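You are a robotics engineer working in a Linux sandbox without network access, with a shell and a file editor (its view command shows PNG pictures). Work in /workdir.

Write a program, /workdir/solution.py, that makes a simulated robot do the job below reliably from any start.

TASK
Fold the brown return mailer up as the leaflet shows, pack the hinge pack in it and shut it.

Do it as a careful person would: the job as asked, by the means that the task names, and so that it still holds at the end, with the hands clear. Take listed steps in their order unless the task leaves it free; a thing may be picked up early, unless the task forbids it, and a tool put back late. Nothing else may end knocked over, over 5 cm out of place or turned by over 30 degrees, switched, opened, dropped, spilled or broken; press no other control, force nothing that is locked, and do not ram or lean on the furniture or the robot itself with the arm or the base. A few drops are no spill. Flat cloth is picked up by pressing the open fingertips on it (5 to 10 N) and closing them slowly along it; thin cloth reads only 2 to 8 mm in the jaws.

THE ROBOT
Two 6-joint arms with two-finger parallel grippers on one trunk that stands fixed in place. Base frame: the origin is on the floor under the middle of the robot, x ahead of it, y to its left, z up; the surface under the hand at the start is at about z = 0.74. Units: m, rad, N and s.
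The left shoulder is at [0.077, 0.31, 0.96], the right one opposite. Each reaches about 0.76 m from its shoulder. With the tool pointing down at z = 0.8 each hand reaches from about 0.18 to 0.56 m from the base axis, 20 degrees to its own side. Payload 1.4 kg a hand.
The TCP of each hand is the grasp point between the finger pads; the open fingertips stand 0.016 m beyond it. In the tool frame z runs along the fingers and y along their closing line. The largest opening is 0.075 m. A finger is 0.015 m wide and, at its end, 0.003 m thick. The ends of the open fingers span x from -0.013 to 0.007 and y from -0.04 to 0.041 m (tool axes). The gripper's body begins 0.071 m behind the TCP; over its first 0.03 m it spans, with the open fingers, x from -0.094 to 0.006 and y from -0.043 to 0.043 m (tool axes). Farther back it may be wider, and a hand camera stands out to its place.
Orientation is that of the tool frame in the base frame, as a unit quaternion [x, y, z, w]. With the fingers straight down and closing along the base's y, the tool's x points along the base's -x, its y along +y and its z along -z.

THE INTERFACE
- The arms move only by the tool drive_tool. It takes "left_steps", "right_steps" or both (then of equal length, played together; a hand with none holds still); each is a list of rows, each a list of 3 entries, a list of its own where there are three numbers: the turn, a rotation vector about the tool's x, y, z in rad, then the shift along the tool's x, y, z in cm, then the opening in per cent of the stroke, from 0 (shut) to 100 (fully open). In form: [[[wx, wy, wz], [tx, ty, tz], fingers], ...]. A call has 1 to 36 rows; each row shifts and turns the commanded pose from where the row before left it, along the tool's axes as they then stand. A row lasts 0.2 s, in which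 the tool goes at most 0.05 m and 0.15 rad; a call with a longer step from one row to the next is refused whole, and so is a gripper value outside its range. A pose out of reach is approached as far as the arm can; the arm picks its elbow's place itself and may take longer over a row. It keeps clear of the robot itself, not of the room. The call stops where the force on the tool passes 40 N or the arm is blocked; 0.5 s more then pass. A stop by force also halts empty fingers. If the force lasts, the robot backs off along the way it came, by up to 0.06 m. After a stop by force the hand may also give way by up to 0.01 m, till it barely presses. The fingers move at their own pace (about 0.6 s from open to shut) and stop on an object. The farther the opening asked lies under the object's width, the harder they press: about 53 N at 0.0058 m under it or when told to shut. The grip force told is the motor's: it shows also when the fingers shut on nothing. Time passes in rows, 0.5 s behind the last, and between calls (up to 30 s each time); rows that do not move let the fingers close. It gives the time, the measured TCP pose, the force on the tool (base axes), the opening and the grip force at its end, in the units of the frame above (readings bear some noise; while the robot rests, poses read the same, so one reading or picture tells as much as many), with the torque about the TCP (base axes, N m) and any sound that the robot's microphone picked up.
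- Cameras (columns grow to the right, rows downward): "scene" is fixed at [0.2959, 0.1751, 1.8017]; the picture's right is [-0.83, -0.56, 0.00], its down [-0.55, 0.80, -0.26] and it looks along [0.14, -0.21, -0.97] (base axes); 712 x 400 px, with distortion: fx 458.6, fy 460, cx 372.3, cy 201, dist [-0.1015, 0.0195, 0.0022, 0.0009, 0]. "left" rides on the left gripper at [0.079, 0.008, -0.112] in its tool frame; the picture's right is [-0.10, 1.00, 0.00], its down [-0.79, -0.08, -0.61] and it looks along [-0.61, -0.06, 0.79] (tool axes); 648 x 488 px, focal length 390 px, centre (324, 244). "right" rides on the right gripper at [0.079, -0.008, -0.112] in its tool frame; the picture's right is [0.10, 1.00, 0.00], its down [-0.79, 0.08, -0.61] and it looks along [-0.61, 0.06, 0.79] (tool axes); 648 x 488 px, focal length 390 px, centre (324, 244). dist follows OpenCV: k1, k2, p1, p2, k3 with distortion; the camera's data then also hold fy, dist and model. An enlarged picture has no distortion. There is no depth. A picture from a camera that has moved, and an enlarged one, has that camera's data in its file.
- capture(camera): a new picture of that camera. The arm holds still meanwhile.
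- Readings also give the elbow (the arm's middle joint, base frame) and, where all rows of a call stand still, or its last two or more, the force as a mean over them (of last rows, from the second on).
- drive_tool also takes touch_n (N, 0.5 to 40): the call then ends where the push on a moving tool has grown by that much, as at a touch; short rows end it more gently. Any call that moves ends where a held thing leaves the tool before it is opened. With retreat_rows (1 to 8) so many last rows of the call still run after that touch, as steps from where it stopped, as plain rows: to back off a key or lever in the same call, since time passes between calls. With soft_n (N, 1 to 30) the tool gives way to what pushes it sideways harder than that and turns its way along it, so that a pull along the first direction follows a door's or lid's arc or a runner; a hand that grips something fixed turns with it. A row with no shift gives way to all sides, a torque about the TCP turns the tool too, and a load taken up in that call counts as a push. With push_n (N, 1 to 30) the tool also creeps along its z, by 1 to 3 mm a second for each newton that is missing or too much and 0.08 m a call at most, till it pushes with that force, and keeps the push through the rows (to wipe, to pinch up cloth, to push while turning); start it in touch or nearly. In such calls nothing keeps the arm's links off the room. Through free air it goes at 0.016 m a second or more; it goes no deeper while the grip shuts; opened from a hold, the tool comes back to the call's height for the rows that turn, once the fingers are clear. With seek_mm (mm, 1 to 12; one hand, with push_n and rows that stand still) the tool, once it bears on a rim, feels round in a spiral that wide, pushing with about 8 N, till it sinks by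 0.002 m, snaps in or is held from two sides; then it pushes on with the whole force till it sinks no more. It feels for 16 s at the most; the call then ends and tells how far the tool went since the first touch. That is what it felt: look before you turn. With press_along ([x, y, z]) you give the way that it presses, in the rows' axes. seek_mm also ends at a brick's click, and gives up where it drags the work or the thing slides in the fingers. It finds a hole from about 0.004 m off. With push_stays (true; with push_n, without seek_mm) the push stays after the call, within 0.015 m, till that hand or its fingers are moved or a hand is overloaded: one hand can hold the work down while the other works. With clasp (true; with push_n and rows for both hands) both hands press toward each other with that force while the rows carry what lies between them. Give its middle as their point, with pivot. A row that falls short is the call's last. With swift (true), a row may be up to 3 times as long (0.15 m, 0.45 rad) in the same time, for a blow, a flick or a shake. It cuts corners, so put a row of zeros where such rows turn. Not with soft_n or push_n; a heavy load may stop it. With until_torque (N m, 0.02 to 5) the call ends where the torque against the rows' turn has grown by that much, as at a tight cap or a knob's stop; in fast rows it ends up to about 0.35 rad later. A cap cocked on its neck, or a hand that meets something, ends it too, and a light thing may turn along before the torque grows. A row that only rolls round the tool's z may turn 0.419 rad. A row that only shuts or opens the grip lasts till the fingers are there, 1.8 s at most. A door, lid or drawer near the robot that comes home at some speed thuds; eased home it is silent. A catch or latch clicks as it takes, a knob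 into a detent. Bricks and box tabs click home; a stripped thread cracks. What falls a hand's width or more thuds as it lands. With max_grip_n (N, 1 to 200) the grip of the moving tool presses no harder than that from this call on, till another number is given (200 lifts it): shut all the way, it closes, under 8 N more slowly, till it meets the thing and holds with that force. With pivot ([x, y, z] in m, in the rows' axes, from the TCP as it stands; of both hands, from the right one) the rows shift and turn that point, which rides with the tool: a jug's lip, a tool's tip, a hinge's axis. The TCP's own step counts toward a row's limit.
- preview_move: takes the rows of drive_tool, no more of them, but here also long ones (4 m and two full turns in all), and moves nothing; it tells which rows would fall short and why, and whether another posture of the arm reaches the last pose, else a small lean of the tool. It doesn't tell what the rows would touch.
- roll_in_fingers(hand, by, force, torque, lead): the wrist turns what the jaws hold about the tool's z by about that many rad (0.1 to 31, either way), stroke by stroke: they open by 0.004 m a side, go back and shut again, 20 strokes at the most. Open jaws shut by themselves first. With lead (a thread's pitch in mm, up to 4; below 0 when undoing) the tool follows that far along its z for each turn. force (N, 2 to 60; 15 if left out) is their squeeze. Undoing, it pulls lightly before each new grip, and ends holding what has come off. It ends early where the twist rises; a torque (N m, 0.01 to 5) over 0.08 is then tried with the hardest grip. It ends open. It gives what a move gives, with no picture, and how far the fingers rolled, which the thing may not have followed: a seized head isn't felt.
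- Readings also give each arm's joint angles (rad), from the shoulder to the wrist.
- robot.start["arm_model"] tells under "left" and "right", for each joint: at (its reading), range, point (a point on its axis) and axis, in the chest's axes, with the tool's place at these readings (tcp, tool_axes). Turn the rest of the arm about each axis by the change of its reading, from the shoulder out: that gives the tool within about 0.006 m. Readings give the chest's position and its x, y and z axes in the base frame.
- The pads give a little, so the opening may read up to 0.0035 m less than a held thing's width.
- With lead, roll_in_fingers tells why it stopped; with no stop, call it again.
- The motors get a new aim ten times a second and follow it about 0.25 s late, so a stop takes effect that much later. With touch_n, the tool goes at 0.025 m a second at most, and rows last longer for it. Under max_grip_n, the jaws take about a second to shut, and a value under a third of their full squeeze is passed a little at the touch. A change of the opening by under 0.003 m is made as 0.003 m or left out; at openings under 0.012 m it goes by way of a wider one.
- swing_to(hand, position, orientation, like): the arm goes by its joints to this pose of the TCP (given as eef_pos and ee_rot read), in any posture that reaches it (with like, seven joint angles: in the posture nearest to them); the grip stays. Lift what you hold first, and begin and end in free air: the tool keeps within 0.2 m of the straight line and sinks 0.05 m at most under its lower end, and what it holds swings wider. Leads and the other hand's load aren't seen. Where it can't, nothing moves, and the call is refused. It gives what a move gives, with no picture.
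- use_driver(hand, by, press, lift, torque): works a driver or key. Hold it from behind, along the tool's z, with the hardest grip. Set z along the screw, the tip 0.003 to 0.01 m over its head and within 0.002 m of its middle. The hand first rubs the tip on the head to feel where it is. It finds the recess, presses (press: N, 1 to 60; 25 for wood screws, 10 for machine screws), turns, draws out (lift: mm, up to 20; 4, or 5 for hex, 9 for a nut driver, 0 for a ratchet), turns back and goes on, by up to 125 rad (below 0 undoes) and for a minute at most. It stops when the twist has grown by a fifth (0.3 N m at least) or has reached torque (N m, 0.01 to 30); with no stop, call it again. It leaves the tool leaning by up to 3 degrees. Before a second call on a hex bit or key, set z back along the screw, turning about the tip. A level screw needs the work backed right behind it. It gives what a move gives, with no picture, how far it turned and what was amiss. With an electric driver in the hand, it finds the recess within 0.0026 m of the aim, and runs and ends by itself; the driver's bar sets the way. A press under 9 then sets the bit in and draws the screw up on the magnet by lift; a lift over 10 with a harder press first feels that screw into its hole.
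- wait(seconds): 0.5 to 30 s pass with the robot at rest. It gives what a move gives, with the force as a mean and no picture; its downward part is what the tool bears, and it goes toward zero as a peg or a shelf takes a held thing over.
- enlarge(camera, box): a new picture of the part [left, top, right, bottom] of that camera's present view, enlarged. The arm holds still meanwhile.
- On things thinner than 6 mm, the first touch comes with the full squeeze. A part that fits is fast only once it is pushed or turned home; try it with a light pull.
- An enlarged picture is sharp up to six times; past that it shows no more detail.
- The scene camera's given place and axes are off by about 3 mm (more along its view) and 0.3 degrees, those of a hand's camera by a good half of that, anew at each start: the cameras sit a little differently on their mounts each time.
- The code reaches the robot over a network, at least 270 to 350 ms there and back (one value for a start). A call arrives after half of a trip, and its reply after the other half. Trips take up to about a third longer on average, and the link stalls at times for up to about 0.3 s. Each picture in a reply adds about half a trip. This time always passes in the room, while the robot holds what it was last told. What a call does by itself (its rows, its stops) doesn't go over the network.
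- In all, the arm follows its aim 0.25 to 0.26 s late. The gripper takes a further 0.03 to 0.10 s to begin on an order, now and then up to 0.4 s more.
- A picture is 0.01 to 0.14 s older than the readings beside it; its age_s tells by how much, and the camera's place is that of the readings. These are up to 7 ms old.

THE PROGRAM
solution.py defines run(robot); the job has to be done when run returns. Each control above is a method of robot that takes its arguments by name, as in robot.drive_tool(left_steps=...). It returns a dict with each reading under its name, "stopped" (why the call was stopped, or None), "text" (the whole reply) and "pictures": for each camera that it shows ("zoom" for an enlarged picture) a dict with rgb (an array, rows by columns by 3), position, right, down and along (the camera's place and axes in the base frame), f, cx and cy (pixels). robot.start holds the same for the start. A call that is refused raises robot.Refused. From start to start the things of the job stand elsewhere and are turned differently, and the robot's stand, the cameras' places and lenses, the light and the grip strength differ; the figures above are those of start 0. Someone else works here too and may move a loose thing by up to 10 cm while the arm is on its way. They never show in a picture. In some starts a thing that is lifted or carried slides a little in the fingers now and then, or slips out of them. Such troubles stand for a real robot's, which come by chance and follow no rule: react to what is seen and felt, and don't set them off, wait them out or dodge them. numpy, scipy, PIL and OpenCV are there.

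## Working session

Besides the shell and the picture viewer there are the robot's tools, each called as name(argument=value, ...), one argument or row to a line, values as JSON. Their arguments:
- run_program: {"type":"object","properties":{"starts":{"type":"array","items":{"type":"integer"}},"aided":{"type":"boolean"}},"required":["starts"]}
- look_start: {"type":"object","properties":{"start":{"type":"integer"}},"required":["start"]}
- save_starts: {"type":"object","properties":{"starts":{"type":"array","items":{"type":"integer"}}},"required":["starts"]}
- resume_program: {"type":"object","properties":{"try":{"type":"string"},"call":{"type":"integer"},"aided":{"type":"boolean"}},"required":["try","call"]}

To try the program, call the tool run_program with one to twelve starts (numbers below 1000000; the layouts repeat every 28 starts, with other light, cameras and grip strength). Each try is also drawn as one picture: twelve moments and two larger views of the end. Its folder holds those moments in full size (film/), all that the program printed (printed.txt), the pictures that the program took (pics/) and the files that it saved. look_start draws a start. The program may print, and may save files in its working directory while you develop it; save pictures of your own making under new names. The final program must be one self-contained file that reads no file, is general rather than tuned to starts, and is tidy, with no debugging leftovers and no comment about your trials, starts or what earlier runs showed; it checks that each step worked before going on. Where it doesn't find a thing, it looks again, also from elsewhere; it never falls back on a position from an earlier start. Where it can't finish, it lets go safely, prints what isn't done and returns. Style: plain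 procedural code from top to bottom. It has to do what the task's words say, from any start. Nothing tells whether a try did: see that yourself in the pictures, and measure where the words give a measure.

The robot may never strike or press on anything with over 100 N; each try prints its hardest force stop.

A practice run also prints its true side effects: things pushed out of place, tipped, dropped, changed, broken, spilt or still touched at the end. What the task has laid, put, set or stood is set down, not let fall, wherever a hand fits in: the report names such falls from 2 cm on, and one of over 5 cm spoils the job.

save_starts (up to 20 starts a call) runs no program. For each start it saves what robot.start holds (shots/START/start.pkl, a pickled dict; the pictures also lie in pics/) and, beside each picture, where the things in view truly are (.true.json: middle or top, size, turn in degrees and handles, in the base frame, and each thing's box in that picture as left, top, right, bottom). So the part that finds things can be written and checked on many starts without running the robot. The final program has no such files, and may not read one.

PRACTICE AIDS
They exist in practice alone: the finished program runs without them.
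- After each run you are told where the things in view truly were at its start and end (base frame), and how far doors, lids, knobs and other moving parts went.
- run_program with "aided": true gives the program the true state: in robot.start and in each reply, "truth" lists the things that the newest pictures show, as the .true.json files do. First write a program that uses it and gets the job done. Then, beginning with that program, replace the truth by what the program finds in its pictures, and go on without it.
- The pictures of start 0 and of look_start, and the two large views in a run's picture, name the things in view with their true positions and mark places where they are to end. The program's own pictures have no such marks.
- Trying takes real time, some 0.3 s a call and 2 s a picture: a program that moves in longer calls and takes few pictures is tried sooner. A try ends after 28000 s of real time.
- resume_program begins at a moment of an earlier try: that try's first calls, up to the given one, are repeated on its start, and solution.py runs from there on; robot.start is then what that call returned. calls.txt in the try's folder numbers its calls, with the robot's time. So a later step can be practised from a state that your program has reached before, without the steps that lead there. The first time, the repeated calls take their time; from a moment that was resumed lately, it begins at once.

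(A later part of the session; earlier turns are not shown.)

```bash
cd /workdir; cat w/src/a_base.py
```

```text
"""Folds the return mailer as the leaflet shows, packs the hinge pack in it and shuts it.

Places on the mailer are given in mm in its own frame: the origin lies under the middle of the base,
x points to the right wall and y to the lid. Angles are in degrees, except those of the joints.
"""
from contextlib import suppress
from functools import partial
from itertools import product
from types import SimpleNamespace

import cv2
import numpy as np
from scipy.ndimage import map_coordinates
from scipy.spatial.distance import cdist
from scipy.spatial.transform import Rotation

TABLE = 0.74
UP = np.array([0, 0, 1.0])
SIDE = {"left": 1.0, "right": -1.0}
OTHER = {"left": "right", "right": "left"}
SHOULDER = {hand: np.array([0.06, 0.3 * side, 0.96]) for hand, side in SIDE.items()}
STROKE = 0.075
TIP = np.array([0, 0, 0.016])
WRIST = np.array([-0.0438, 0, -0.1666])
CAMERA = np.array([0.079, 0, -0.112])
KNUCKLE = np.array([-0.094, 0, -0.071])
# Balls that cover the hand: their middles in the tool frame and their radii.
HAND = np.array([(0, 0.015, 0.005, 0.015), (0, -0.015, 0.005, 0.015), (0, 0, -0.035, 0.035), (0, 0, -0.095, 0.04),
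                 (-0.06, 0, -0.1, 0.04), (*CAMERA, 0.03), (*WRIST, 0.045)])
UPPER, FORE, FORE_OFFSET, LINK = 0.264, 0.2522, 0.24, 0.0737
LOW = np.array([-2.583, -1.536, 0.33, -1.536, 0.035, -2.059])
HIGH = np.array([3.019, 2.059, 3.054, 1.536, 3.107, 2.059])
STIFFNESS = np.array([80, 80, 80, 10, 10, 10.0])
MOST_LEAD = np.array([10, 10, 8, 3.5, 3.5, 1.2]) / STIFFNESS
CARD = 0.0028
CREASE = 2.75  # N m per rad and per metre of crease


class Trouble(Exception):
    """A step did not come out as it should."""


# ---------------------------------------------------------------- geometry

def vec(*numbers):
    return np.array(numbers, float)


def unit(v):
    return v / np.linalg.norm(v)


def flat(v):
    return v * vec(1, 1, 0)


def rot(v):
    return cv2.Rodrigues(np.asarray(v, float))[0]


def turn(axis, degrees):
    return rot(axis * np.radians(degrees))


def sin(degrees):
    return np.sin(np.radians(degrees))


def cos(degrees):
    return np.cos(np.radians(degrees))


def wrapped(degrees):
    return (degrees + 180) % 360 - 180


def azimuth(v):
    return np.degrees(np.arctan2(v[1], v[0]))


def heading(degrees):
    return vec(cos(degrees), sin(degrees), 0)


def between(rows, count):
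    """The rows of a table with evenly spaced ones put in, so many steps from each to the next."""
    rows = np.array(rows, float)
    return [a + (b - a) * i / count for a, b in zip(rows, rows[1:]) for i in range(count)] + [rows[-1]]


def tool(along, closing):
    """Tool axes with the fingers along one direction and the closing line as near another as may be."""
    z = unit(along)
    y = unit(closing - z * (closing @ z))
    return np.stack([np.cross(y, z), y, z], 1)


def finned(along, fin):
    """Tool axes with the fingers along one direction and their broad backs toward another."""
    return tool(along, np.cross(fin, along))


def leaning(lean):
    """Direction of fingers that point down while the hand leans by a level vector of degrees."""
    return rot(np.radians(np.cross(UP, lean))) @ -UP


def fingertip(R, side, opening):
    """The tool point at the inner edge of the fingertip that lies toward a direction."""
    return TIP + vec(0, np.sign(R[:, 1] @ side) * opening / 2, 0)


# ---------------------------------------------------------------- the arms

def link_axes(yaw, pitch):
    """Axes of a link that is pitched from the vertical in the arm's plane; z runs along it."""
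    return rot(UP * yaw) @ rot(vec(0, pitch, 0))


def forward(hand, q):
    s = SIDE[hand]
    yaw = -s * q[0]
    last = link_axes(yaw, q[1] + q[2] + q[3])
    wrist = (SHOULDER[hand] + 0.02 * heading(np.degrees(yaw)) + UPPER * link_axes(yaw, q[1])[:, 2]
             + FORE * link_axes(yaw, q[1] + q[2] - FORE_OFFSET)[:, 2] + LINK * last[:, 2])
    R = last @ rot(vec(-s * (q[4] - np.pi / 2), 0, 0)) @ rot(vec(0, 0, -s * q[5]))
    return wrist - R @ WRIST, R


def inverse(hand, p, R):
    """Joint angles for a TCP pose, and how far they stay from their limits (negative: out of reach)."""
    s = SIDE[hand]
    v = p + R @ WRIST - SHOULDER[hand]
    yaw = np.arctan2(v[1], v[0])
    z = rot(-UP * yaw) @ R[:, 2]
    pitch = np.arctan2(z[0], z[2]) % (2 * np.pi)
    swing = np.arcsin(np.clip(-z[1], -1, 1))
    M = (link_axes(yaw, pitch) @ rot(vec(swing, 0, 0))).T @ R
    out, high = np.hypot(v[0], v[1]) - 0.02 - LINK * np.sin(pitch), v[2] - LINK * np.cos(pitch)
    span = np.hypot(out, high)
    bend = np.arccos(np.clip((span ** 2 - UPPER ** 2 - FORE ** 2) / (2 * UPPER * FORE), -1, 1))
    shoulder = np.arctan2(out, high) - np.arctan2(FORE * np.sin(bend), UPPER + FORE * np.cos(bend))
    elbow = bend + FORE_OFFSET
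    q = vec(-s * yaw, shoulder, elbow, pitch - shoulder - elbow, np.pi / 2 - s * swing, -s * np.arctan2(M[1, 0], M[0, 0]))
    return q, min((q - LOW).min(), (HIGH - q).min(), (UPPER + FORE - span) * 10)


def jacobian(hand, q, point=TIP):
    """How a point of the tool and the tool's axes move with each joint."""
    p, R = forward(hand, q)
    columns = []
    for step in np.eye(6) * 1e-5:
        p1, R1 = forward(hand, q + step)
        columns.append(np.r_[p1 - p + (R1 - R) @ point, Rotation.from_matrix(R1 @ R.T).as_rotvec()] / 1e-5)
    return np.array(columns).T


def off_trunk(p, R):
    """How far the wrist and the camera keep from the robot's front."""
    return min((p + R @ point)[0] - size for point, size in ((WRIST, 0.04), (CAMERA, 0.025))) - 0.172


def margin(hand, P, R):
    """How well the arm reaches a pose of the fingertips."""
    return min(inverse(hand, P - R @ TIP, R)[1], off_trunk(P - R @ TIP, R) * 10)


def read_pose(bot, hand):
    return np.array(bot.reply[hand + "_eef_pos"]), Rotation.from_quat(bot.reply[hand + "_ee_rot"]).as_matrix()


def joints(bot, hand):
    return inverse(hand, *read_pose(bot, hand))[0]


def true_pose(hand, q, offset):
    """The TCP's pose, given the offsets of the six joints and the shift and turn of the shoulder."""
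    (p, R), Q = forward(hand, q + offset[:6]), rot(offset[9:])
    return SHOULDER[hand] + offset[6:9] + Q @ (p - SHOULDER[hand]), Q @ R


def where(bot, hand, point=TIP):
    """Calibrated place of a tool point, and the tool's axes."""
    p, R = true_pose(hand, joints(bot, hand), bot.offset[hand])
    return p + R @ point, R


def gap(bot, hand):
    return bot.reply[hand + "_finger_gap"]


def aim_at(hand, q, opening=None):
    return (*forward(hand, np.clip(q, LOW + 0.02, HIGH - 0.02)), opening)


def goal(bot, hand, P, R, opening=None, force=None, moment=None, point=TIP):
    """The aim that brings a tool point to P while the soft arm exerts a force and a moment there."""
    offset = bot.offset[hand]
    Q = rot(-offset[9:])
    q, room = inverse(hand, SHOULDER[hand] + Q @ (P - R @ point - SHOULDER[hand] - offset[6:9]), Q @ R)
    if room < -0.06:
        raise Trouble(f"the {hand} hand can't reach {np.round(P, 2)}")
    wrench = np.r_[np.zeros(3) if force is None else force, np.zeros(3) if moment is None else moment]
    if wrench.any():
        q = q + jacobian(hand, q, point).T @ wrench / STIFFNESS
    return aim_at(hand, q - offset[:6], opening)


def shifted(bot, hand, shift=np.zeros(3), opening=None):
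    p, R = bot.aim[hand]
    return p + shift, R, opening


def slack(bot, hand, shift=np.zeros(3), opening=None):
    """The aim that lets the hand's push go, shifted."""
    p, R = read_pose(bot, hand)
    return p + shift, R, opening


def swung(bot, hand, end):
    """A path by the joints from the present aim to another. It doesn't dip, and arches over the mailer if need be."""
    q0, q1 = inverse(hand, *bot.aim[hand])[0], inverse(hand, *end[:2])[0]
    floor, card = min(bot.aim[hand][0][2], end[0][2]), raised_card(bot.box)

    def arch(rise, count):
        poses = [forward(hand, q0 + (q1 - q0) * t - vec(0, rise, 0, 0, 0, 0) * min(1, 5 * t, 5 - 5 * t)) for t in np.arange(1, count) / count]
        return [(p + UP * max(0, floor - p[2]), R, end[2]) for p, R in poses]

    def crowding(rise):
        clear = [(cdist(p + HAND[:, :3] @ R.T, card) - HAND[:, 3:]).min(initial=1) for p, R, _ in arch(rise, 20)]
        return np.mean(np.minimum(np.array(clear) - 0.025, 0) ** 2) + 2e-5 * rise

    rise = min(np.arange(0, 0.7, 0.1), key=crowding)
    return arch(rise, max(int(np.abs(q1 - q0).max() / 0.25) + 1, 10 * (rise > 0))) + [end]


def rows_for(bot, hand, path, step, swing):
    p0, R0 = bot.aim[hand]
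    rows = []
    for p1, R1, opening in path:
        p1, R1, _ = aim_at(hand, inverse(hand, p1 + vec(max(0, -off_trunk(p1, R1)), 0, 0), R1)[0])
        if opening is not None:
            bot.opening[hand] = float(np.clip(opening / STROKE * 100, 0, 100))
        spin = Rotation.from_matrix(R0.T @ R1).as_rotvec()
        count = int(max(1, np.ceil(np.linalg.norm(p1 - p0) / step), np.ceil(np.linalg.norm(spin) / swing)))
        for i in range(count):
            shift = (R0 @ rot(spin * i / count)).T @ (p1 - p0) / count
            rows.append([(spin / count).tolist(), (shift * 100).tolist(), bot.opening[hand]])
        p0, R0 = p1, R1
    bot.aim[hand] = p0, R0
    return rows


def drive(bot, paths, step=0.04, swing=0.13, **options):
    """Plays paths of aims (place, axes, opening), given by hand, together; False where they ended because a hold was lost."""
    rows = {hand: rows_for(bot, hand, path, step, swing) for hand, path in paths.items()}
    count = max(len(r) for r in rows.values())
    bot.parked -= set(paths)
    for hand in rows:
        rows[hand] += [[[0, 0, 0], [0, 0, 0], bot.opening[hand]]] * (count - len(rows[hand]))
    idle = {hand: (read_pose(bot, hand), [(*bot.aim[hand], None)]) for hand in SIDE if hand not in paths}
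    for i in range(0, count, 36):
        bot.reply = bot.robot.drive_tool(**{hand + "_steps": r[i:i + 36] for hand, r in rows.items()}, **options)
        text = bot.reply["text"]
        bot.clicks += text.count("click")
        if bot.reply["stopped"] or "out of reach" in text:
            bot.aim.update({hand: read_pose(bot, hand) for hand in rows})
            if "now the measured one" in text:
                bot.aim.update({hand: stood for hand, (stood, _) in idle.items()})
            if "left the tool" not in text:
                raise Trouble("a move was cut short")
            for hand in idle.keys() - bot.parked:
                move(bot, hand, idle[hand][1], step=0.015)
            return False
    return True


def move(bot, hand, path, **options):
    drive(bot, {hand: path}, **options)


def trace(bot, paths, steady=None):
    """Takes the fingertips through poses (place, axes, opening and any force foreseen), given by hand, against whatever resists.

    After each step the joints are aimed further by what they have fallen short. A steady hand keeps its place.
    Gives how far the fingertips strayed at each step.
    """
    count = max(len(path) for path in paths.values())
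    if steady:
        paths = {**paths, steady: [(*where(bot, steady), None)] * count}
    lead = {hand: inverse(hand, *bot.aim[hand])[0] - joints(bot, hand) for hand in paths}
    aimed, strayed = lambda hand, *pose: inverse(hand, *goal(bot, hand, *pose)[:2])[0], []
    for i in range(count):
        drive(bot, {hand: [aim_at(hand, aimed(hand, *path[i]) + lead[hand], path[i][2])] for hand, path in paths.items()}, step=0.015, swing=0.1)
        for hand, path in paths.items():
            lead[hand] = np.clip(lead[hand] + 0.8 * (aimed(hand, *path[i][:2]) - joints(bot, hand)), -MOST_LEAD, MOST_LEAD)
        strayed.append(max(np.linalg.norm(where(bot, hand)[0] - path[i][0]) for hand, path in paths.items()))
    return strayed


def settle(bot, hand, P, R):
    """In free air, takes out what the joints' friction leaves of the way to a pose."""
    for _ in range(3):
        if np.linalg.norm(P - where(bot, hand)[0]) < 0.0015:
            break
        trace(bot, {hand: [(P, R, None)]})


def come_to(bot, hand, P, R, opening, *detour):
    """Swings the hand to P plus the first of some shifts, and goes on by the others to P."""
    move(bot, hand, swung(bot, hand, goal(bot, hand, P + detour[0], R, opening))
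         + [goal(bot, hand, P + shift, R) for shift in detour[1:]] + [goal(bot, hand, P, R)], step=0.03)
    settle(bot, hand, P, R)


def withdraw(bot, hand, away=None):
    """Draws the hand off by a shift, or else back along its fingers."""
    away = -0.06 * read_pose(bot, hand)[1][:, 2] if away is None else away
    move(bot, hand, [slack(bot, hand), slack(bot, hand, away)], step=0.025)


def park(bot, *hands):
    """Takes hands out of the way, and aims them there outright, since steps add up their errors."""
    R = finned(-UP, heading(0))
    for _ in range(3):
        if drive(bot, {hand: swung(bot, hand, goal(bot, hand, vec(0.29, 0.4 * SIDE[hand], 0.92), R)) for hand in hands}):
            break
    for hand in hands:
        p, R = bot.aim[hand]
        bot.reply = bot.robot.swing_to(hand=hand, position=p.tolist(), orientation=Rotation.from_matrix(R).as_quat().tolist())
    bot.parked |= set(hands)


def wait(bot, seconds):
    bot.reply = bot.robot.wait(seconds=seconds)
```

```bash
cd /workdir; cat w/src/d_push.py
```

```text
# ---------------------------------------------------------------- sliding the flat blank into place

CENTROID, GYRATION = 0.0535j, 0.15
OUTLINE = np.array([complex(side * x, y) / 1000 for side in (1, -1) for x, y in (
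    (30, -107), (91, -107), (140, -88), (205, -49), (205, 0), (205, 49), (140, 88), (127, 153), (127, 191), (78, 245), (40, 261))])
FIRST_STAND = placed(MAILER, 0.385, -0.165, 180)


def all_strokes():
    """Pushes on the blank's rim, in its frame: how it turns and shifts during each, and the fingertip's track."""
    rim = [(35 - 107j, 1j), (70 - 107j, 1j), (105 - 104j, -0.08 + 1j), (140.5 - 78j, -1), (184 - 50j, 1j), (207 - 30j, -1),
           (207, -1), (207 + 30j, -1), (184 + 50j, -1j), (140.5 + 78j, -1), (115 + 133j, -0.8 + 0.6j), (127 + 172j, -1),
           (108 + 197j, -0.32 - 0.95j), (78 + 232j, -1), (40 + 260.6j, -1j), (8 + 260.6j, -1j)]
    rim = np.r_[rim, -np.conj(rim)]
    strokes = []
    for (place, inward), slant, length in product(rim, (-0.3, 0, 0.3), np.geomspace(0.008, 0.18, 12)):
        place, push = place / 1000, inward * np.exp(1j * slant)
        spin = (np.conj(place - CENTROID) * push).imag / GYRATION ** 2 + 1e-6
        turns = np.exp(1j * spin * np.linspace(0, length / abs(push + 1j * spin * (place - CENTROID)), 5))
        shifts = (CENTROID + 1j * push / spin) * (1 - turns)
        strokes.append((turns, shifts, np.r_[place - 0.02 * inward, shifts + turns * place]))
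    return [np.array(column) for column in zip(*strokes)]


TURNS, SHIFTS, TRACKS = all_strokes()


def way_left(origin, facing):
    """How far the blank lies from where the folding begins."""
    wanted = planar(FIRST_STAND.axes[:, 0])
    off = origin + facing * CENTROID - planar(FIRST_STAND.origin) - wanted * CENTROID
    return np.sqrt(off.real ** 2 + (0.4 * off.imag) ** 2 + (0.16 * np.angle(facing / wanted)) ** 2)


def outcomes(bot, origin, facing):
    """Where each stroke takes the blank, and the way left after it; endless for the strokes that aren't safe."""
    tracks, origins, facings = origin + facing * TRACKS, origin + facing * SHIFTS, facing * TURNS
    reach = np.min([np.abs(tracks - planar(shoulder)).max(1) for shoulder in SHOULDER.values()], 0)
    middles = inland(bot, origins + facings * CENTROID)
    safe = ((reach < 0.6) & (tracks.real.min(1) > 0.235) & (inland(bot, tracks).min(1) > 0.02) & (middles.min(1) > min(0.075, middles[0, 0] - 0.001))
            & (room_at(bot, tracks).min(1) > 0.08) & (off_pack(bot.pack, tracks).min(1) > 0.06))
    outlines = origins[safe, :, None] + facings[safe, :, None] * OUTLINE
    clear = np.minimum(room_at(bot, outlines), off_pack(bot.pack, outlines)).min(2)
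    safe[safe] = clear.min(1) > np.minimum(0.025, clear[:, 0] - 0.002)
    return origins[:, -1], facings[:, -1], np.where(safe, way_left(origins[:, -1], facings[:, -1]), np.inf)


def best_stroke(bot, origin, facing):
    """The track of the stroke that does best together with the next one."""
    origins, facings, left = outcomes(bot, origin, facing)
    order = np.argsort(left)[:np.isfinite(left).sum()]
    if not len(order):
        raise Trouble("the blank can't be pushed from anywhere")
    after = lambda i: min(left[i], outcomes(bot, origins[i], facings[i])[2].min() + 0.003) + 0.25 * left[i]
    return origin + facing * TRACKS[min(np.r_[order[:25], order[25::12]], key=after)]


def stroke_axes(hand, track):
    """Tool axes with which the fingertip slides along a track without digging in, and how far below the table to aim."""
    way, outward = unit(spatial(track[-1], 0) - spatial(track[1], 0)), azimuth(spatial(track[3], 0) - SHOULDER[hand])
    choices = []
    for lean, fin in product((0, 10, 20, 30), range(-90, 91, 30)):
        R = finned(leaning(-lean * heading(outward)), heading(outward + fin))
        ends = [spatial(place, 0.04) for place in (track[0], track[-1])]
        rises = [(J / STIFFNESS @ J.T)[2] * 1000 for P in ends for J in [jacobian(hand, inverse(hand, P - R @ TIP, R)[0])[:3]]]
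        give = min(rise[2] - 1.1 * rise @ way for rise in rises)
        cramped = sum(max(0, 0.15 - margin(hand, P, R)) for P in ends)
        choices.append((min(give, 1.5) - 20 * cramped - 0.015 * lean - 0.001 * abs(fin), R, np.clip(0.003 * give, 0.004, 0.008)))
    return max(choices, key=lambda choice: choice[0])[1:]


def slide_blank(bot):
    """Pushes the blank to its place stroke by stroke; after strokes that did little, the next goes deeper and farther."""
    before, more = None, 0
    for near in np.linspace(0.012, 0.02, 20):
        box = look(bot)
        origin, facing = planar(box.origin), planar(box.axes[:, 0])
        if way_left(origin, facing) < near:
            return
        before, more = box, min(more + 0.003, 0.006) if before and apart(box, before) < 0.003 else 0
        track = best_stroke(bot, origin, facing)
        way = unit(track[-1] - track[-2])
        track[-1] += 1.5 * more * way
        hand = min(SIDE, key=lambda hand: np.abs(track - planar(SHOULDER[hand])).max())
        R, depth = stroke_axes(hand, track)
        depth += more
        at = lambda place, height: goal(bot, hand, spatial(place, height), R, 0)
        move(bot, hand, swung(bot, hand, at(track[0], 0.06)) + [at(track[0], 0.012)])
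        with suppress(Trouble):
            move(bot, hand, [at(track[0], height) for height in (0.005, 0, -depth / 2)])
            move(bot, hand, [at(place, -depth) for place in (*track, track[-1])], step=0.015)
            beyond = 0
            for _ in range(2):
                short = ((track[-1] - planar(where(bot, hand)[0])) / way).real
                if short > 0.007:
                    beyond = min(beyond + short - 0.004, 0.03)
                    move(bot, hand, [at(track[-1] + beyond * way, -depth)] * 2, step=0.008)
        move(bot, hand, [slack(bot, hand, height * UP) for height in (0.012, 0.06)], step=0.015)
        park(bot, hand)
        bot.box = discover(bot, spot_blank, "blank")
    raise Trouble("the blank doesn't come to its place")


# ---------------------------------------------------------------- the hinge pack

SIDE_STAND = placed(MAILER, 0.413, 0, -90)


def pack_grip(pack, fin, lean, tilt=0.0):
    """Fingertips' place and tool axes across the pack's width; the hand leans along the pack and tilts about its length."""
    along = pack.axes[:, 0] * fin
    return pack.origin + 0.011 * UP, turn(along, tilt) @ finned(leaning(-lean * along), along)


def best_transfer(pack, target):
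    """The best way to take the pack and lay it on a target, as its merit, the hand and both poses; None if out of reach."""
    choices = []
    for hand, fin, lean in product(SIDE, (1, -1), (0, -15, 15, 30)):
        room = lambda P, R: min(margin(hand, P, R), margin(hand, P + 0.07 * UP, R), 0.2)
        tilt = max((0, -6, 6, -12, 12), key=lambda tilt: room(*pack_grip(pack, fin, lean, tilt)) - 0.005 * abs(tilt))
        take = pack_grip(pack, fin, lean, tilt)
        for put in (pack_grip(target, fin, lean), pack_grip(target, -fin, lean)):
            if min(room(*take), room(*put)) > 0.02:
                merit = min(room(*take), room(*put)) - 0.005 * abs(tilt) - 0.001 * abs(lean) + 0.02 * take[1][:, 1] @ put[1][:, 1]
                choices.append((merit, hand, take, put))
    return max(choices, key=lambda choice: choice[0], default=None)


def bed(box):
    """Where the pack is to lie in the box."""
    return placed(PACK, *spot(box, 0, -3)[:2], yaw_of(box))


def find_pack(bot):
    pack = discover(bot, spot_pack, "hinge pack")
    bot.pack = fit(bot, [scene_view(bot, pack.origin, 0.12)], pack, LYING, reach=0.012).thing
    return bot.pack


def take_pack(bot, target):
    """Lifts the pack; gives the hand, and the pose in which it lays the pack on the target."""
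    for _ in range(4):
        transfer = best_transfer(bot.pack, target)
        if transfer is None:
            raise Trouble("the hinge pack lies out of reach")
        _, hand, (P, R), put = transfer
        move(bot, hand, swung(bot, hand, goal(bot, hand, P - 0.07 * R[:, 2], R, STROKE)))
        found = fit(bot, [hand_view(bot, hand)], bot.pack, LYING, reach=0.015)
        if found.share < 0.5:
            park(bot, hand)
            find_pack(bot)
            continue
        shift, bot.pack = apart(found.thing, bot.pack), found.thing
        if shift < 0.004:
            come_to(bot, hand, P - 0.025 * R[:, 2], R, STROKE, np.zeros(3))
            move(bot, hand, [shifted(bot, hand, 0.025 * R[:, 2])] + [shifted(bot, hand, 0.025 * R[:, 2], 0)] * 6, step=0.012, max_grip_n=25)
            move(bot, hand, [goal(bot, hand, P - 0.03 * R[:, 2] + 0.01 * UP, R)], step=0.02)
            check_pack(bot, hand)
            return hand, *put
    raise Trouble("the hinge pack isn't where it was seen")


def check_pack(bot, hand):
    if not 0.045 < gap(bot, hand) < 0.058:
        raise Trouble("the hinge pack isn't in the jaws")


def lay_pack(bot, hand, P, R, height):
    """From that height over P, sets the pack down and lets go."""
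    settle(bot, hand, P + height * UP, R)
    check_pack(bot, hand)
    move(bot, hand, [shifted(bot, hand, -(height + 0.002) * UP)] * 2, step=0.012)
    move(bot, hand, [shifted(bot, hand, opening=0.06)] * 3 + [shifted(bot, hand, 0.075 * UP)], step=0.02, max_grip_n=200)


def hook_pack(bot):
    """Draws the pack nearer with the shut fingers behind its far side."""
    pack = bot.pack
    hand = min(SIDE, key=lambda hand: np.linalg.norm(pack.origin - SHOULDER[hand]))
    outward = unit(flat(pack.origin - SHOULDER[hand]))
    across = max((sign * pack.axes[:, i] for i in (0, 1) for sign in (1, -1)), key=lambda axis: axis @ outward)
    along = pack.axes[:, 0] * np.sign(pack.axes[:, 0] @ outward)
    edge = pack.origin + (0.05 * across if abs(across @ along) > 0.5 else 0.026 * across - 0.022 * along)
    for lean, fin in product((35, 45, 52, 58, 64), (1, -1)):
        R = finned(leaning(-lean * outward), fin * np.cross(UP, across))
        P = edge + 0.015 * UP + outward * (0.006 + 0.011 * sin(lean) / cos(lean))
        if min(margin(hand, P + height * UP, R) for height in (0, 0.035)) > 0.04:
            at = lambda back, height: goal(bot, hand, P - back * across + height * UP, R, 0)
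            move(bot, hand, swung(bot, hand, at(0.1, 0.07)) + [at(0, 0.035)], step=0.03)
            with suppress(Trouble):
                trace(bot, {hand: [(P + height * UP, R, 0) for height in (0.024, 0.012, 0)]})
                move(bot, hand, [at(0.1, 0.002)], step=0.012)
            move(bot, hand, [slack(bot, hand, 0.05 * UP)])
            park(bot, hand)
            return
    raise Trouble("the hinge pack lies out of reach")


def out_of_the_way(pack):
    """Whether the pack lies outside what the blank and the hands sweep, and within reach."""
    clear = off_pack(pack, planar(SIDE_STAND.origin)) > 0.228 and pack.origin[0] > 0.5 and pack.origin[1] > 0.08
    return clear and best_transfer(pack, bed(SIDE_STAND)) is not None


def resting_places(bot):
    """Free places out of the way, the nearest to the pack first."""
    outline = np.concatenate([planar(points) for points in corners(bot.box).values()])
    places = []
    for angle, radius, yaw in product(range(20, 71, 5), (0.27, 0.285, 0.3), range(-90, 90, 30)):
        place = placed(PACK, *(SIDE_STAND.origin + radius * heading(angle))[:2], yaw)
        ends = planar(corners(place)["pack"])
        if (inland(bot, ends).min() > 0.012 and room_at(bot, ends).min() > 0.04 and off_pack(place, outline).min() > 0.025
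                and off_pack(place, planar(SIDE_STAND.origin)) > 0.238):
            places.append(place)
    return sorted(filter(out_of_the_way, places), key=lambda place: apart(place, bot.pack))


def set_pack_aside(bot, needed=True):
    for _ in range(5):
        pack = find_pack(bot)
        if out_of_the_way(pack):
            return
        if best_transfer(pack, bed(SIDE_STAND)) is None:
            hook_pack(bot)
            continue
        transfers = [(transfer[0] + best_transfer(place, bed(SIDE_STAND))[0] + min(0.1, room_at(bot, planar(place.origin)[None])[0]), place)
                     for place in resting_places(bot) for transfer in [best_transfer(pack, place)] if transfer]
        if not transfers:
            break
        hand, P, R = take_pack(bot, max(transfers, key=lambda transfer: transfer[0])[1])
        move(bot, hand, swung(bot, hand, goal(bot, hand, P + 0.035 * UP, R)), step=0.025)
        lay_pack(bot, hand, P, R, 0.035)
        park(bot, hand)
    if needed:
        raise Trouble("no room is found for the hinge pack")
```

```bash
cd /workdir; cat w/src/g_run.py; cat w/T w/S; w/T "085*" 200
```

```text
# ---------------------------------------------------------------- the job

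def find_things(bot):
    park(bot, *SIDE)
    bot.box = discover(bot, spot_blank, "blank")
    calibrate(bot, 6, 0.08)
    find_pack(bot)
    survey(bot)


def make_ready(bot):
    set_pack_aside(bot, needed=False)
    bot.box = discover(bot, spot_blank, "blank")
    slide_blank(bot)
    calibrate(bot, 7, 0.05)
    set_pack_aside(bot)


def clear_hands(bot):
    """Sets down what is held, lets go and parks the hands."""
    for hand in ("left", "right", "left"):
        if hand in bot.parked:
            continue
        if gap(bot, hand) > 0.045 and bot.reply[hand + "_grip_force"] > 15:
            with suppress(Trouble):
                move(bot, hand, [slack(bot, hand, UP * (TABLE + 0.01 - where(bot, hand)[0][2]))], step=0.01, touch_n=8)
        with suppress(Trouble):
            let_go(bot, hand)


STEPS = (("find the mailer and the hinge pack", find_things),
         ("lay the blank ready", make_ready),
         ("raise the front and the back wall", raise_walls),
         ("fold the left ears and side wall", partial(close_end, hand="left")),
         ("fold the right ears and side wall", partial(close_end, hand="right")),
         ("pack the hinge pack", stow_pack),
         ("fold the right wing", partial(fold_wing, hand="right")),
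         ("fold the left wing", partial(fold_wing, hand="left")),
         ("fold the flap", crease_flap),
         ("shut the lid", shut_lid))


def begin(robot):
    bot = SimpleNamespace(robot=robot, reply=robot.start, box=None, clicks=0, parked=set(), rounds=[], opening=dict.fromkeys(SIDE, 100.0),
                          offset=dict.fromkeys(SIDE, np.zeros(12)), mount=dict.fromkeys((*SIDE, "scene"), np.zeros(6)))
    bot.aim = {hand: read_pose(bot, hand) for hand in SIDE}
    bot.scene = view_of(bot, "scene", robot.start["pictures"]["scene"])
    return bot


def attempt(bot, name, step):
    for _ in range(4):
        try:
            step(bot)
            return True
        except (Trouble, bot.robot.Refused) as trouble:
            print(f"Trying to {name}: {trouble}.")
            clear_hands(bot)
    return False


def run(robot):
    bot = begin(robot)
    for done, (name, step) in enumerate(STEPS):
        if not attempt(bot, name, step):
            print("Not done:", "; ".join(name for name, _ in STEPS[done:]))
            return
    print("The mailer is folded, packed and shut.")
#!/bin/bash
# T run-glob : troubles and stops
for d in /workdir/runs/$1; do echo "# $(basename $d) $(grep STEP $d/log.txt | awk '{printf "%s@%s ",$3,$NF}')"; grep -E 'TROUBLE|!!|DONE' $d/log.txt | grep -vE '!! heard: click(, click)*$' | sed -E 's/ (L|R)(BE|FE|IW|OW|WT|LW)=-?[0-9]+//g; s/; the commanded.*//; s/ \(the readings.*//; s/ P[0-9]+,[^ ]*//; s/== TROUBLE [^:]*:/T:/; s/ (move|drive|wrapped_)//g' | cut -c1-${2:-230} | head -${3:-10}; done
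#!/bin/bash
# S run from to [extra sed] : terse log lines between two call numbers
awk -v a=$2 -v b=$3 '/^\[/{n=substr($1,2)+0} n>=a&&n<=b' /workdir/runs/$1/log.txt | grep -vE ' (enlarge|capture) ' | sed -E "s/ (L|R)(BE|FE|IW|OW|WT)=(7[7-9]|8[0-9]|9[0-9]|10[01])//g; s/ (B|F)=(8[89]|9[01])//g; s/<[a-z_]+ / /; s/ 741 y/ y/; s/ t0//; s/; the commanded.*//; s/ \(the readings.*//; $4" | cut -c1-200
# 085_start67 0@0 1@41 2@143 3@244 4@338 5@431 
T: the hinge pack lies out of reach @ stow_pack take_pack
T: the hinge pack lies out of reach @ stow_pack set_pack_aside hook_pack
T: the hinge pack lies out of reach @ stow_pack set_pack_aside hook_pack
T: the hinge pack lies out of reach @ stow_pack set_pack_aside hook_pack
# 085_start68 0@0 1@41 2@164 3@231 4@326 5@417 6@481 7@523 8@563 9@586 
[429] trace<settle l(-212 167 78) f(0 15 -42) c3 g75 B=89 F=89 |419 8 741 y-89 t0 !! n row 4 (left hand): the force on the tool passed its limit at 44 N
T: a was cut short @ stow_pack take_pack come_to settle trace
[445] trace<settle l(-212 166 78) f(13 63 -34) c7 g75 B=89 F=89 |419 8 741 y-89 t0 !! n row 4 (left hand): the force on the tool passed its limit at 42 N
T: a was cut short @ stow_pack take_pack come_to settle trace
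== DONE
# 085_start70 0@0 1@38 2@116 3@236 4@332 5@420 6@448 7@486 8@526 9@559 
[319] trace<roll_side l(-78 -6 16) f(1 1 -3) c1 g24 r(56 -62 24) f(-2 2 -15) c1 g2 B=86 F=89 |415 -104 742 y-91 t0 !! stopped in row 1 (left hand): the held thing left the tool
== DONE
# 085_start71 0@0 1@38 2@149 3@215 4@308 5@398 6@438 7@477 8@517 9@549 
== DONE
# 085_start73 0@0 1@39 2@138 3@207 4@303 5@393 6@427 7@465 8@505 9@529 
[77] slide_blank<make_ready r(135 -42 1) f(-22 -26 -8) c1 g0  |399 -225 741 y-162 t0 !!  row 5 (right hand): the force on the tool passed its limit at 40 N
[381] trace<roll_side l(-96 -8 15) f(1 2 -12) c1 g8 r(77 -5 16) f(-2 2 -4) c1 g24 F=89 |416 5 742 y-89 t0 !! stopped in row 1 (right hand): the held thing left the tool
== DONE
# 085_start74 0@0 1@39 2@124 3@190 4@287 5@367 6@397 7@437 8@474 9@498 
[388] lay_pack<stow_pack l(5 5 19) f(-0 1 -2) c0 g55 B=89 F=89 |410 -2 742 y-89 t1 !! the left forearm leant on something, up to 5 N
== DONE
# 085_start75 0@0 1@40 2@126 3@192 4@289 5@379 6@407 7@445 8@487 9@521 
[367] trace<roll_side l(-95 -11 13) f(-2 -1 -11) c1 g8 r(79 -6 15) f(-5 6 -4) c1 g25 B=88 F=89 |426 0 741 y-90 t0 !! stopped in row 1 (right hand): the held thing left the tool
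[558] trace<shut_lid l(-0 -35 75) f(0 1 -7) c1 g33 r(-1 59 45) f(-3 1 -2) c0 g0 B=91 F=90 Lid=67 Flap=114 |436 -8 741 y-149 t0 !! stopped in row 1 (left hand): the held thing left the tool
== DONE
```

```bash
cd /workdir; grep -nE 'PACK|STRAY|STEP' runs/085_start67/log.txt | cut -c1-200 | head -40; grep -oE 'P[0-9]+,[^ ]*' runs/085_start67/log.txt | uniq -c | head -20; w/S 085_start67 431 460 | head -40
```

```text
1:== STEP 0 find the mailer and the hinge pack after call 0
42:  PACK at 568 -10 y91 err 1.3 0.3 y-0.4 sh0.66
45:== STEP 1 lay the blank ready after call 41
48:  PACK at 568 -10 y91 err 1.2 0.3 y-0.4 sh0.66
64:  PACK at 631 181 y150 err 1.3 0.6 y-0.0 sh0.68
152:  PACK at 631 181 y150 err 2.6 0.1 y-0.2 sh0.67
153:== STEP 2 raise the front and the back wall after call 143
219:  STRAY (2 2 3 5 2 3 2 2 4 4 4 4 6 7 5 4)
244:  STRAY (3 2 2 1 2 2 3 1 1 2 3 2 4 8 6 5)
258:== STEP 3 fold the left ears and side wall after call 244
292:  STRAY (9 4 1 4 6 6 5 11 10 9 9 8 6 2)
311:  STRAY (2 4 2 1 6 7 5 2 5 7 7 10 7 3)
346:  STRAY (3 1 1 2 3 2 4 4 4 3 2 3 7 7 8 7 4 2 3 2 3)
357:== STEP 4 fold the right ears and side wall after call 338
394:  STRAY (6 1 3 4 5 3 3 5 8 8 13 8 4 3)
414:  STRAY (3 3 3 2 5 3 3 2 5 7 10 9 6 4)
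444:  STRAY (6 2 2 3 3 1 2 1 4 4 5 4 3 4 3 3 4 2 1 1 4)
454:== STEP 5 pack the hinge pack after call 431
462:  PACK at 631 181 y150 err 2.6 0.0 y-0.2 sh0.67
470:  PACK at 726 168 y150 err 3.3 0.2 y-0.3 sh0.51
479:  PACK at 726 168 y150 err 3.2 0.2 y-0.3 sh0.51
488:  PACK at 726 168 y150 err 3.3 0.2 y-0.3 sh0.52
497:  PACK at 726 168 y150 err 3.3 0.2 y-0.4 sh0.51
     23 P556,-7,753,y-88,t0
      1 P555,-7,753,y-88,t0
      1 P546,8,778,y-88,t1
      1 P612,182,785,y-30,t12
      1 P617,184,787,y-30,t12
      1 P618,185,762,y-29,t12
    312 P618,184,753,y-30,t0
      1 P671,176,753,y-30,t0
      7 P713,171,753,y-29,t0
  SEEN at 415 5 y-90 err 0.5 0.0 y-0.4 sh0.98 n137 lid=-0 // 
[433] slant_view l(0 -61 189) f(10 9 7) c6 g75 |405 7 y-89 P618,184,753,y-30,t0
[435] park l(-398 -122 180) f(1 -2 -1) c5 g75 |405 7 y-89 P618,184,753,y-30,t0
  PACK at 631 181 y150 err 2.6 0.0 y-0.2 sh0.67
  SEEN at 415 5 y-90 err 0.5 0.3 y-0.4 sh0.98 n154 lid=-0 // 
[440] take_pack l(-199 185 76) f(3 13 -0) c2 g75 |405 7 y-89 P671,176,753,y-30,t0
[442] park l(-396 -118 180) f(0 -3 -1) c6 g75 |405 7 y-89 P713,171,753,y-29,t0
  PACK at 726 168 y150 err 3.3 0.2 y-0.3 sh0.51
== TROUBLE pack the hinge pack : the hinge pack lies out of reach @ stow_pack take_pack
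  SEEN at 415 5 y-90 err 0.4 0.5 y-0.4 sh0.99 n161 lid=-0 // 
[447] slant_view l(0 -60 191) f(-2 -3 -2) c10 g75 |405 7 y-89 P713,171,753,y-29,t0
[449] park l(-397 -123 180) f(-0 2 1) c5 g75 |405 7 y-89 P713,171,753,y-29,t0
  PACK at 726 168 y150 err 3.2 0.2 y-0.3 sh0.51
== TROUBLE pack the hinge pack : the hinge pack lies out of reach @ stow_pack set_pack_aside hook_pack
  SEEN at 415 5 y-90 err 0.6 0.2 y-0.4 sh0.99 n141 lid=-0 // 
[454] slant_view l(-2 -58 192) f(1 -2 -1) c6 g75 |405 7 y-89 P713,171,753,y-29,t0
[456] park l(-398 -124 179) f(-0 4 2) c4 g75 |405 7 y-89 P713,171,753,y-29,t0
  PACK at 726 168 y150 err 3.3 0.2 y-0.3 sh0.52
== TROUBLE pack the hinge pack : the hinge pack lies out of reach @ stow_pack set_pack_aside hook_pack
  SEEN at 415 5 y-90 err 0.4 0.1 y-0.4 sh0.99 n152 lid=-0 // 
```

```bash
cd /workdir; grep -nE 'PACK|STRAY|STEP' runs/085_start68/log.txt | cut -c1-200 | head -40; w/S 085_start68 417 481 | head -70
```

```text
1:== STEP 0 find the mailer and the hinge pack after call 0
42:  PACK at 688 43 y90 err -1.3 2.8 y0.2 sh0.67
45:== STEP 1 lay the blank ready after call 41
48:  PACK at 688 43 y90 err -1.3 2.7 y0.1 sh0.68
58:  PACK at 611 34 y130 err -1.3 2.8 y0.5 sh0.81
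76:  PACK at 644 191 y-0 err -3.9 3.3 y0.7 sh0.86
173:  PACK at 644 191 y180 err -0.9 3.6 y0.5 sh0.85
174:== STEP 2 raise the front and the back wall after call 164
230:  STRAY (1 3 3 4 3 4 3 2 4 4 4 4 6 6 5 4)
245:== STEP 3 fold the left ears and side wall after call 231
281:  STRAY (2 2 1 3 3 3 6 9 11 11 9 10 3 1)
301:  STRAY (2 3 3 3 6 6 5 4 5 6 8 10 8 6)
333:  STRAY (3 1 1 2 4 4 3 5 3 3 3 3 5 8 7 7 6 1 5 3 2)
344:== STEP 4 fold the right ears and side wall after call 326
380:  STRAY (4 2 2 3 4 2 2 6 8 10 10 9 6 3)
399:  STRAY (1 3 2 2 6 3 3 3 5 6 9 10 7 5)
429:  STRAY (6 1 2 3 3 1 1 1 3 3 3 3 3 5 4 3 4 3 1 1 5)
439:== STEP 5 pack the hinge pack after call 417
447:  PACK at 644 191 y180 err -0.8 3.6 y0.5 sh0.85
465:  PACK at 644 191 y180 err -0.9 3.6 y0.5 sh0.84
483:  PACK at 644 191 y-0 err -0.9 3.6 y0.5 sh0.83
510:== STEP 6 fold the right wing after call 481
540:  STRAY (2 2 3 5 5 5 3 3 8 6 8 9 9 12 12 10 5)
553:== STEP 7 fold the left wing after call 523
582:  STRAY (1 2 3 4 5 4 3 3 6 7 9 9 10 13 9 11 3)
595:== STEP 8 fold the flap after call 563
620:== STEP 9 shut the lid after call 586
668:  STRAY (3 2 1 2 3 5 2 4 2 2 2 1 2 2 2 1 3 5 5 2 2 2 2 2 2 4 4 1 3 2 3 4 8 3 3 4 3 4)
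  SEEN at 418 3 y-89 err -0.1 1.0 y0.9 sh0.96 n117 lid=1 // 
[419] slant_view l(-1 -60 190) f(9 8 6) c7 g75 |419 8 y-89 P643,196,753,y0,t0
[421] park l(-402 -121 180) f(2 -3 -2) c5 g75 |419 8 y-89 P643,196,753,y0,t0
  PACK at 644 191 y180 err -0.8 3.6 y0.5 sh0.85
  SEEN at 419 3 y-89 err 0.4 1.1 y1.0 sh0.99 n120 lid=1 // 
[426] take_pack l(-202 185 81) f(3 4 -5) c13 g75 |419 8 y-89 P643,196,753,y0,t0
[428] come_to l(-203 186 77) f(-1 -2 -21) c23 g75 |419 8 y-89 P643,196,753,y0,t0
[429] trace l(-212 167 78) f(0 15 -42) c3 g75 |419 8 y-89 P643,196,753,y0,t0 !! n row 4 (left hand): the force on the tool passed its limit at 44 N
== TROUBLE pack the hinge pack : a move was cut short @ stow_pack take_pack come_to settle wrapped_ trace drive
[430] let_go l(-205 184 79) f(2 5 3) c3 g75 |419 8 y-89 P643,196,753,y0,t0
[431] withdraw l(-196 177 127) f(15 48 19) c6 g75 |419 8 y-89 P643,196,753,y0,t0
[432] park l(-397 -105 144) f(-5 21 32) c7 g75 |419 8 y-89 P643,196,753,y0,t0
  SEEN at 419 3 y-89 err 0.5 1.1 y0.9 sh0.95 n119 lid=1 // 
[435] slant_view l(-1 -62 190) f(13 12 8) c9 g75 |419 8 y-89 P643,196,753,y0,t0
[437] park l(-400 -119 180) f(1 -5 -2) c4 g75 |419 8 y-89 P643,196,753,y0,t0
  PACK at 644 191 y180 err -0.9 3.6 y0.5 sh0.84
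  SEEN at 418 3 y-89 err 0.1 1.0 y1.0 sh0.93 n112 lid=1 // 
[442] take_pack l(-202 183 82) f(9 29 -1) c14 g75 |419 8 y-89 P643,196,753,y0,t0
[444] come_to l(-203 185 78) f(10 45 -14) c23 g75 |419 8 y-89 P643,196,753,y0,t0
[445] trace l(-212 166 78) f(13 63 -34) c7 g75 |419 8 y-89 P643,196,753,y0,t0 !! n row 4 (left hand): the force on the tool passed its limit at 42 N
== TROUBLE pack the hinge pack : a move was cut short @ stow_pack take_pack come_to settle wrapped_ trace drive
[446] let_go l(-212 166 78) f(-0 -1 -0) c6 g75 |419 8 y-89 P643,196,753,y0,t0
[447] withdraw l(-200 163 130) f(19 64 23) c5 g75 |419 8 y-89 P643,196,753,y0,t0
[448] park l(-395 -103 147) f(-6 21 30) c4 g75 |419 8 y-89 P643,196,753,y0,t0
  SEEN at 419 3 y-89 err 0.3 0.9 y1.0 sh0.93 n116 lid=1 // 
[451] slant_view l(-2 -61 192) f(9 8 5) c1 g75 |419 8 y-89 P643,196,753,y0,t0
[453] park l(-401 -117 180) f(2 -7 -3) c2 g75 |419 8 y-89 P643,196,753,y0,t0
  PACK at 644 191 y-0 err -0.9 3.6 y0.5 sh0.83
  SEEN at 419 3 y-89 err 0.4 1.1 y1.0 sh0.94 n115 lid=1 // 
[458] take_pack l(-194 189 77) f(3 9 -2) c9 g75 |419 8 y-89 P643,196,753,y0,t0
[460] come_to l(-184 215 34) f(2 10 -0) c4 g75 |419 8 y-89 P643,196,753,y0,t0
[461] trace l(-183 219 35) f(3 14 -0) c1 g75 |419 8 y-89 P643,196,753,y0,t0
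[462] trace l(-182 217 33) f(3 14 -0) c9 g75 |419 8 y-89 P643,196,753,y0,t0
[463] trace l(-183 216 32) f(4 17 0) c1 g75 |419 8 y-89 P643,196,753,y0,t0
[464] take_pack l(-181 228 10) f(2 11 -1) c4 g52 |419 8 y-89 P643,193,753,y0,t0
[465] take_pack l(-184 210 38) f(-1 -2 2) c5 g52 |419 8 y-89 P625,197,780,y0,t1
  SEEN at 419 3 y-89 err 0.4 1.1 y0.9 sh0.95 n113 lid=1 // 
[467] stow_pack l(-184 209 99) f(-0 -1 3) c3 g52 |419 8 y-89 P625,197,841,y0,t1
[468] stow_pack l(-2 -6 77) f(0 2 1) c2 g52 |419 8 y-89 P413,7,821,y-88,t4
[469] trace l(-0 -4 79) f(-1 1 2) c1 g52 |419 8 y-89 P415,6,823,y-88,t4
[470] trace l(-1 -4 78) f(-2 -2 2) c1 g52 |419 8 y-89 P415,6,823,y-88,t4
[471] trace l(-0 -4 80) f(-3 -3 2) c2 g52 |419 8 y-89 P415,6,824,y-88,t4
[472] lay_pack l(3 2 22) f(-0 0 -2) c1 g52 |419 8 742 y-89 P421,3,766,y-88,t6
[473] lay_pack l(2 1 89) f(-2 -4 1) c2 g60 |419 8 y-89 P422,2,756,y-88,t0
[474] stow_pack l(4 -37 120) f(-2 -4 1) c3 g60 |419 8 y-89 P422,2,756,y-88,t0
[475] park l(-398 -119 178) f(-1 -1 1) c5 g60 |419 8 y-89 P422,2,756,y-88,t0
  SEEN at 418 3 y-89 err -0.0 1.1 y0.9 sh0.96 n110 lid=0 // 
[478] slant_view l(-1 -60 190) f(3 2 1) c10 g75 |419 8 y-89 P422,2,756,y-88,t0
[480] park l(-401 -120 178) f(0 1 2) c5 g75 |419 8 y-89 P422,2,756,y-88,t0
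== STEP 6 fold the right wing after call 481
```

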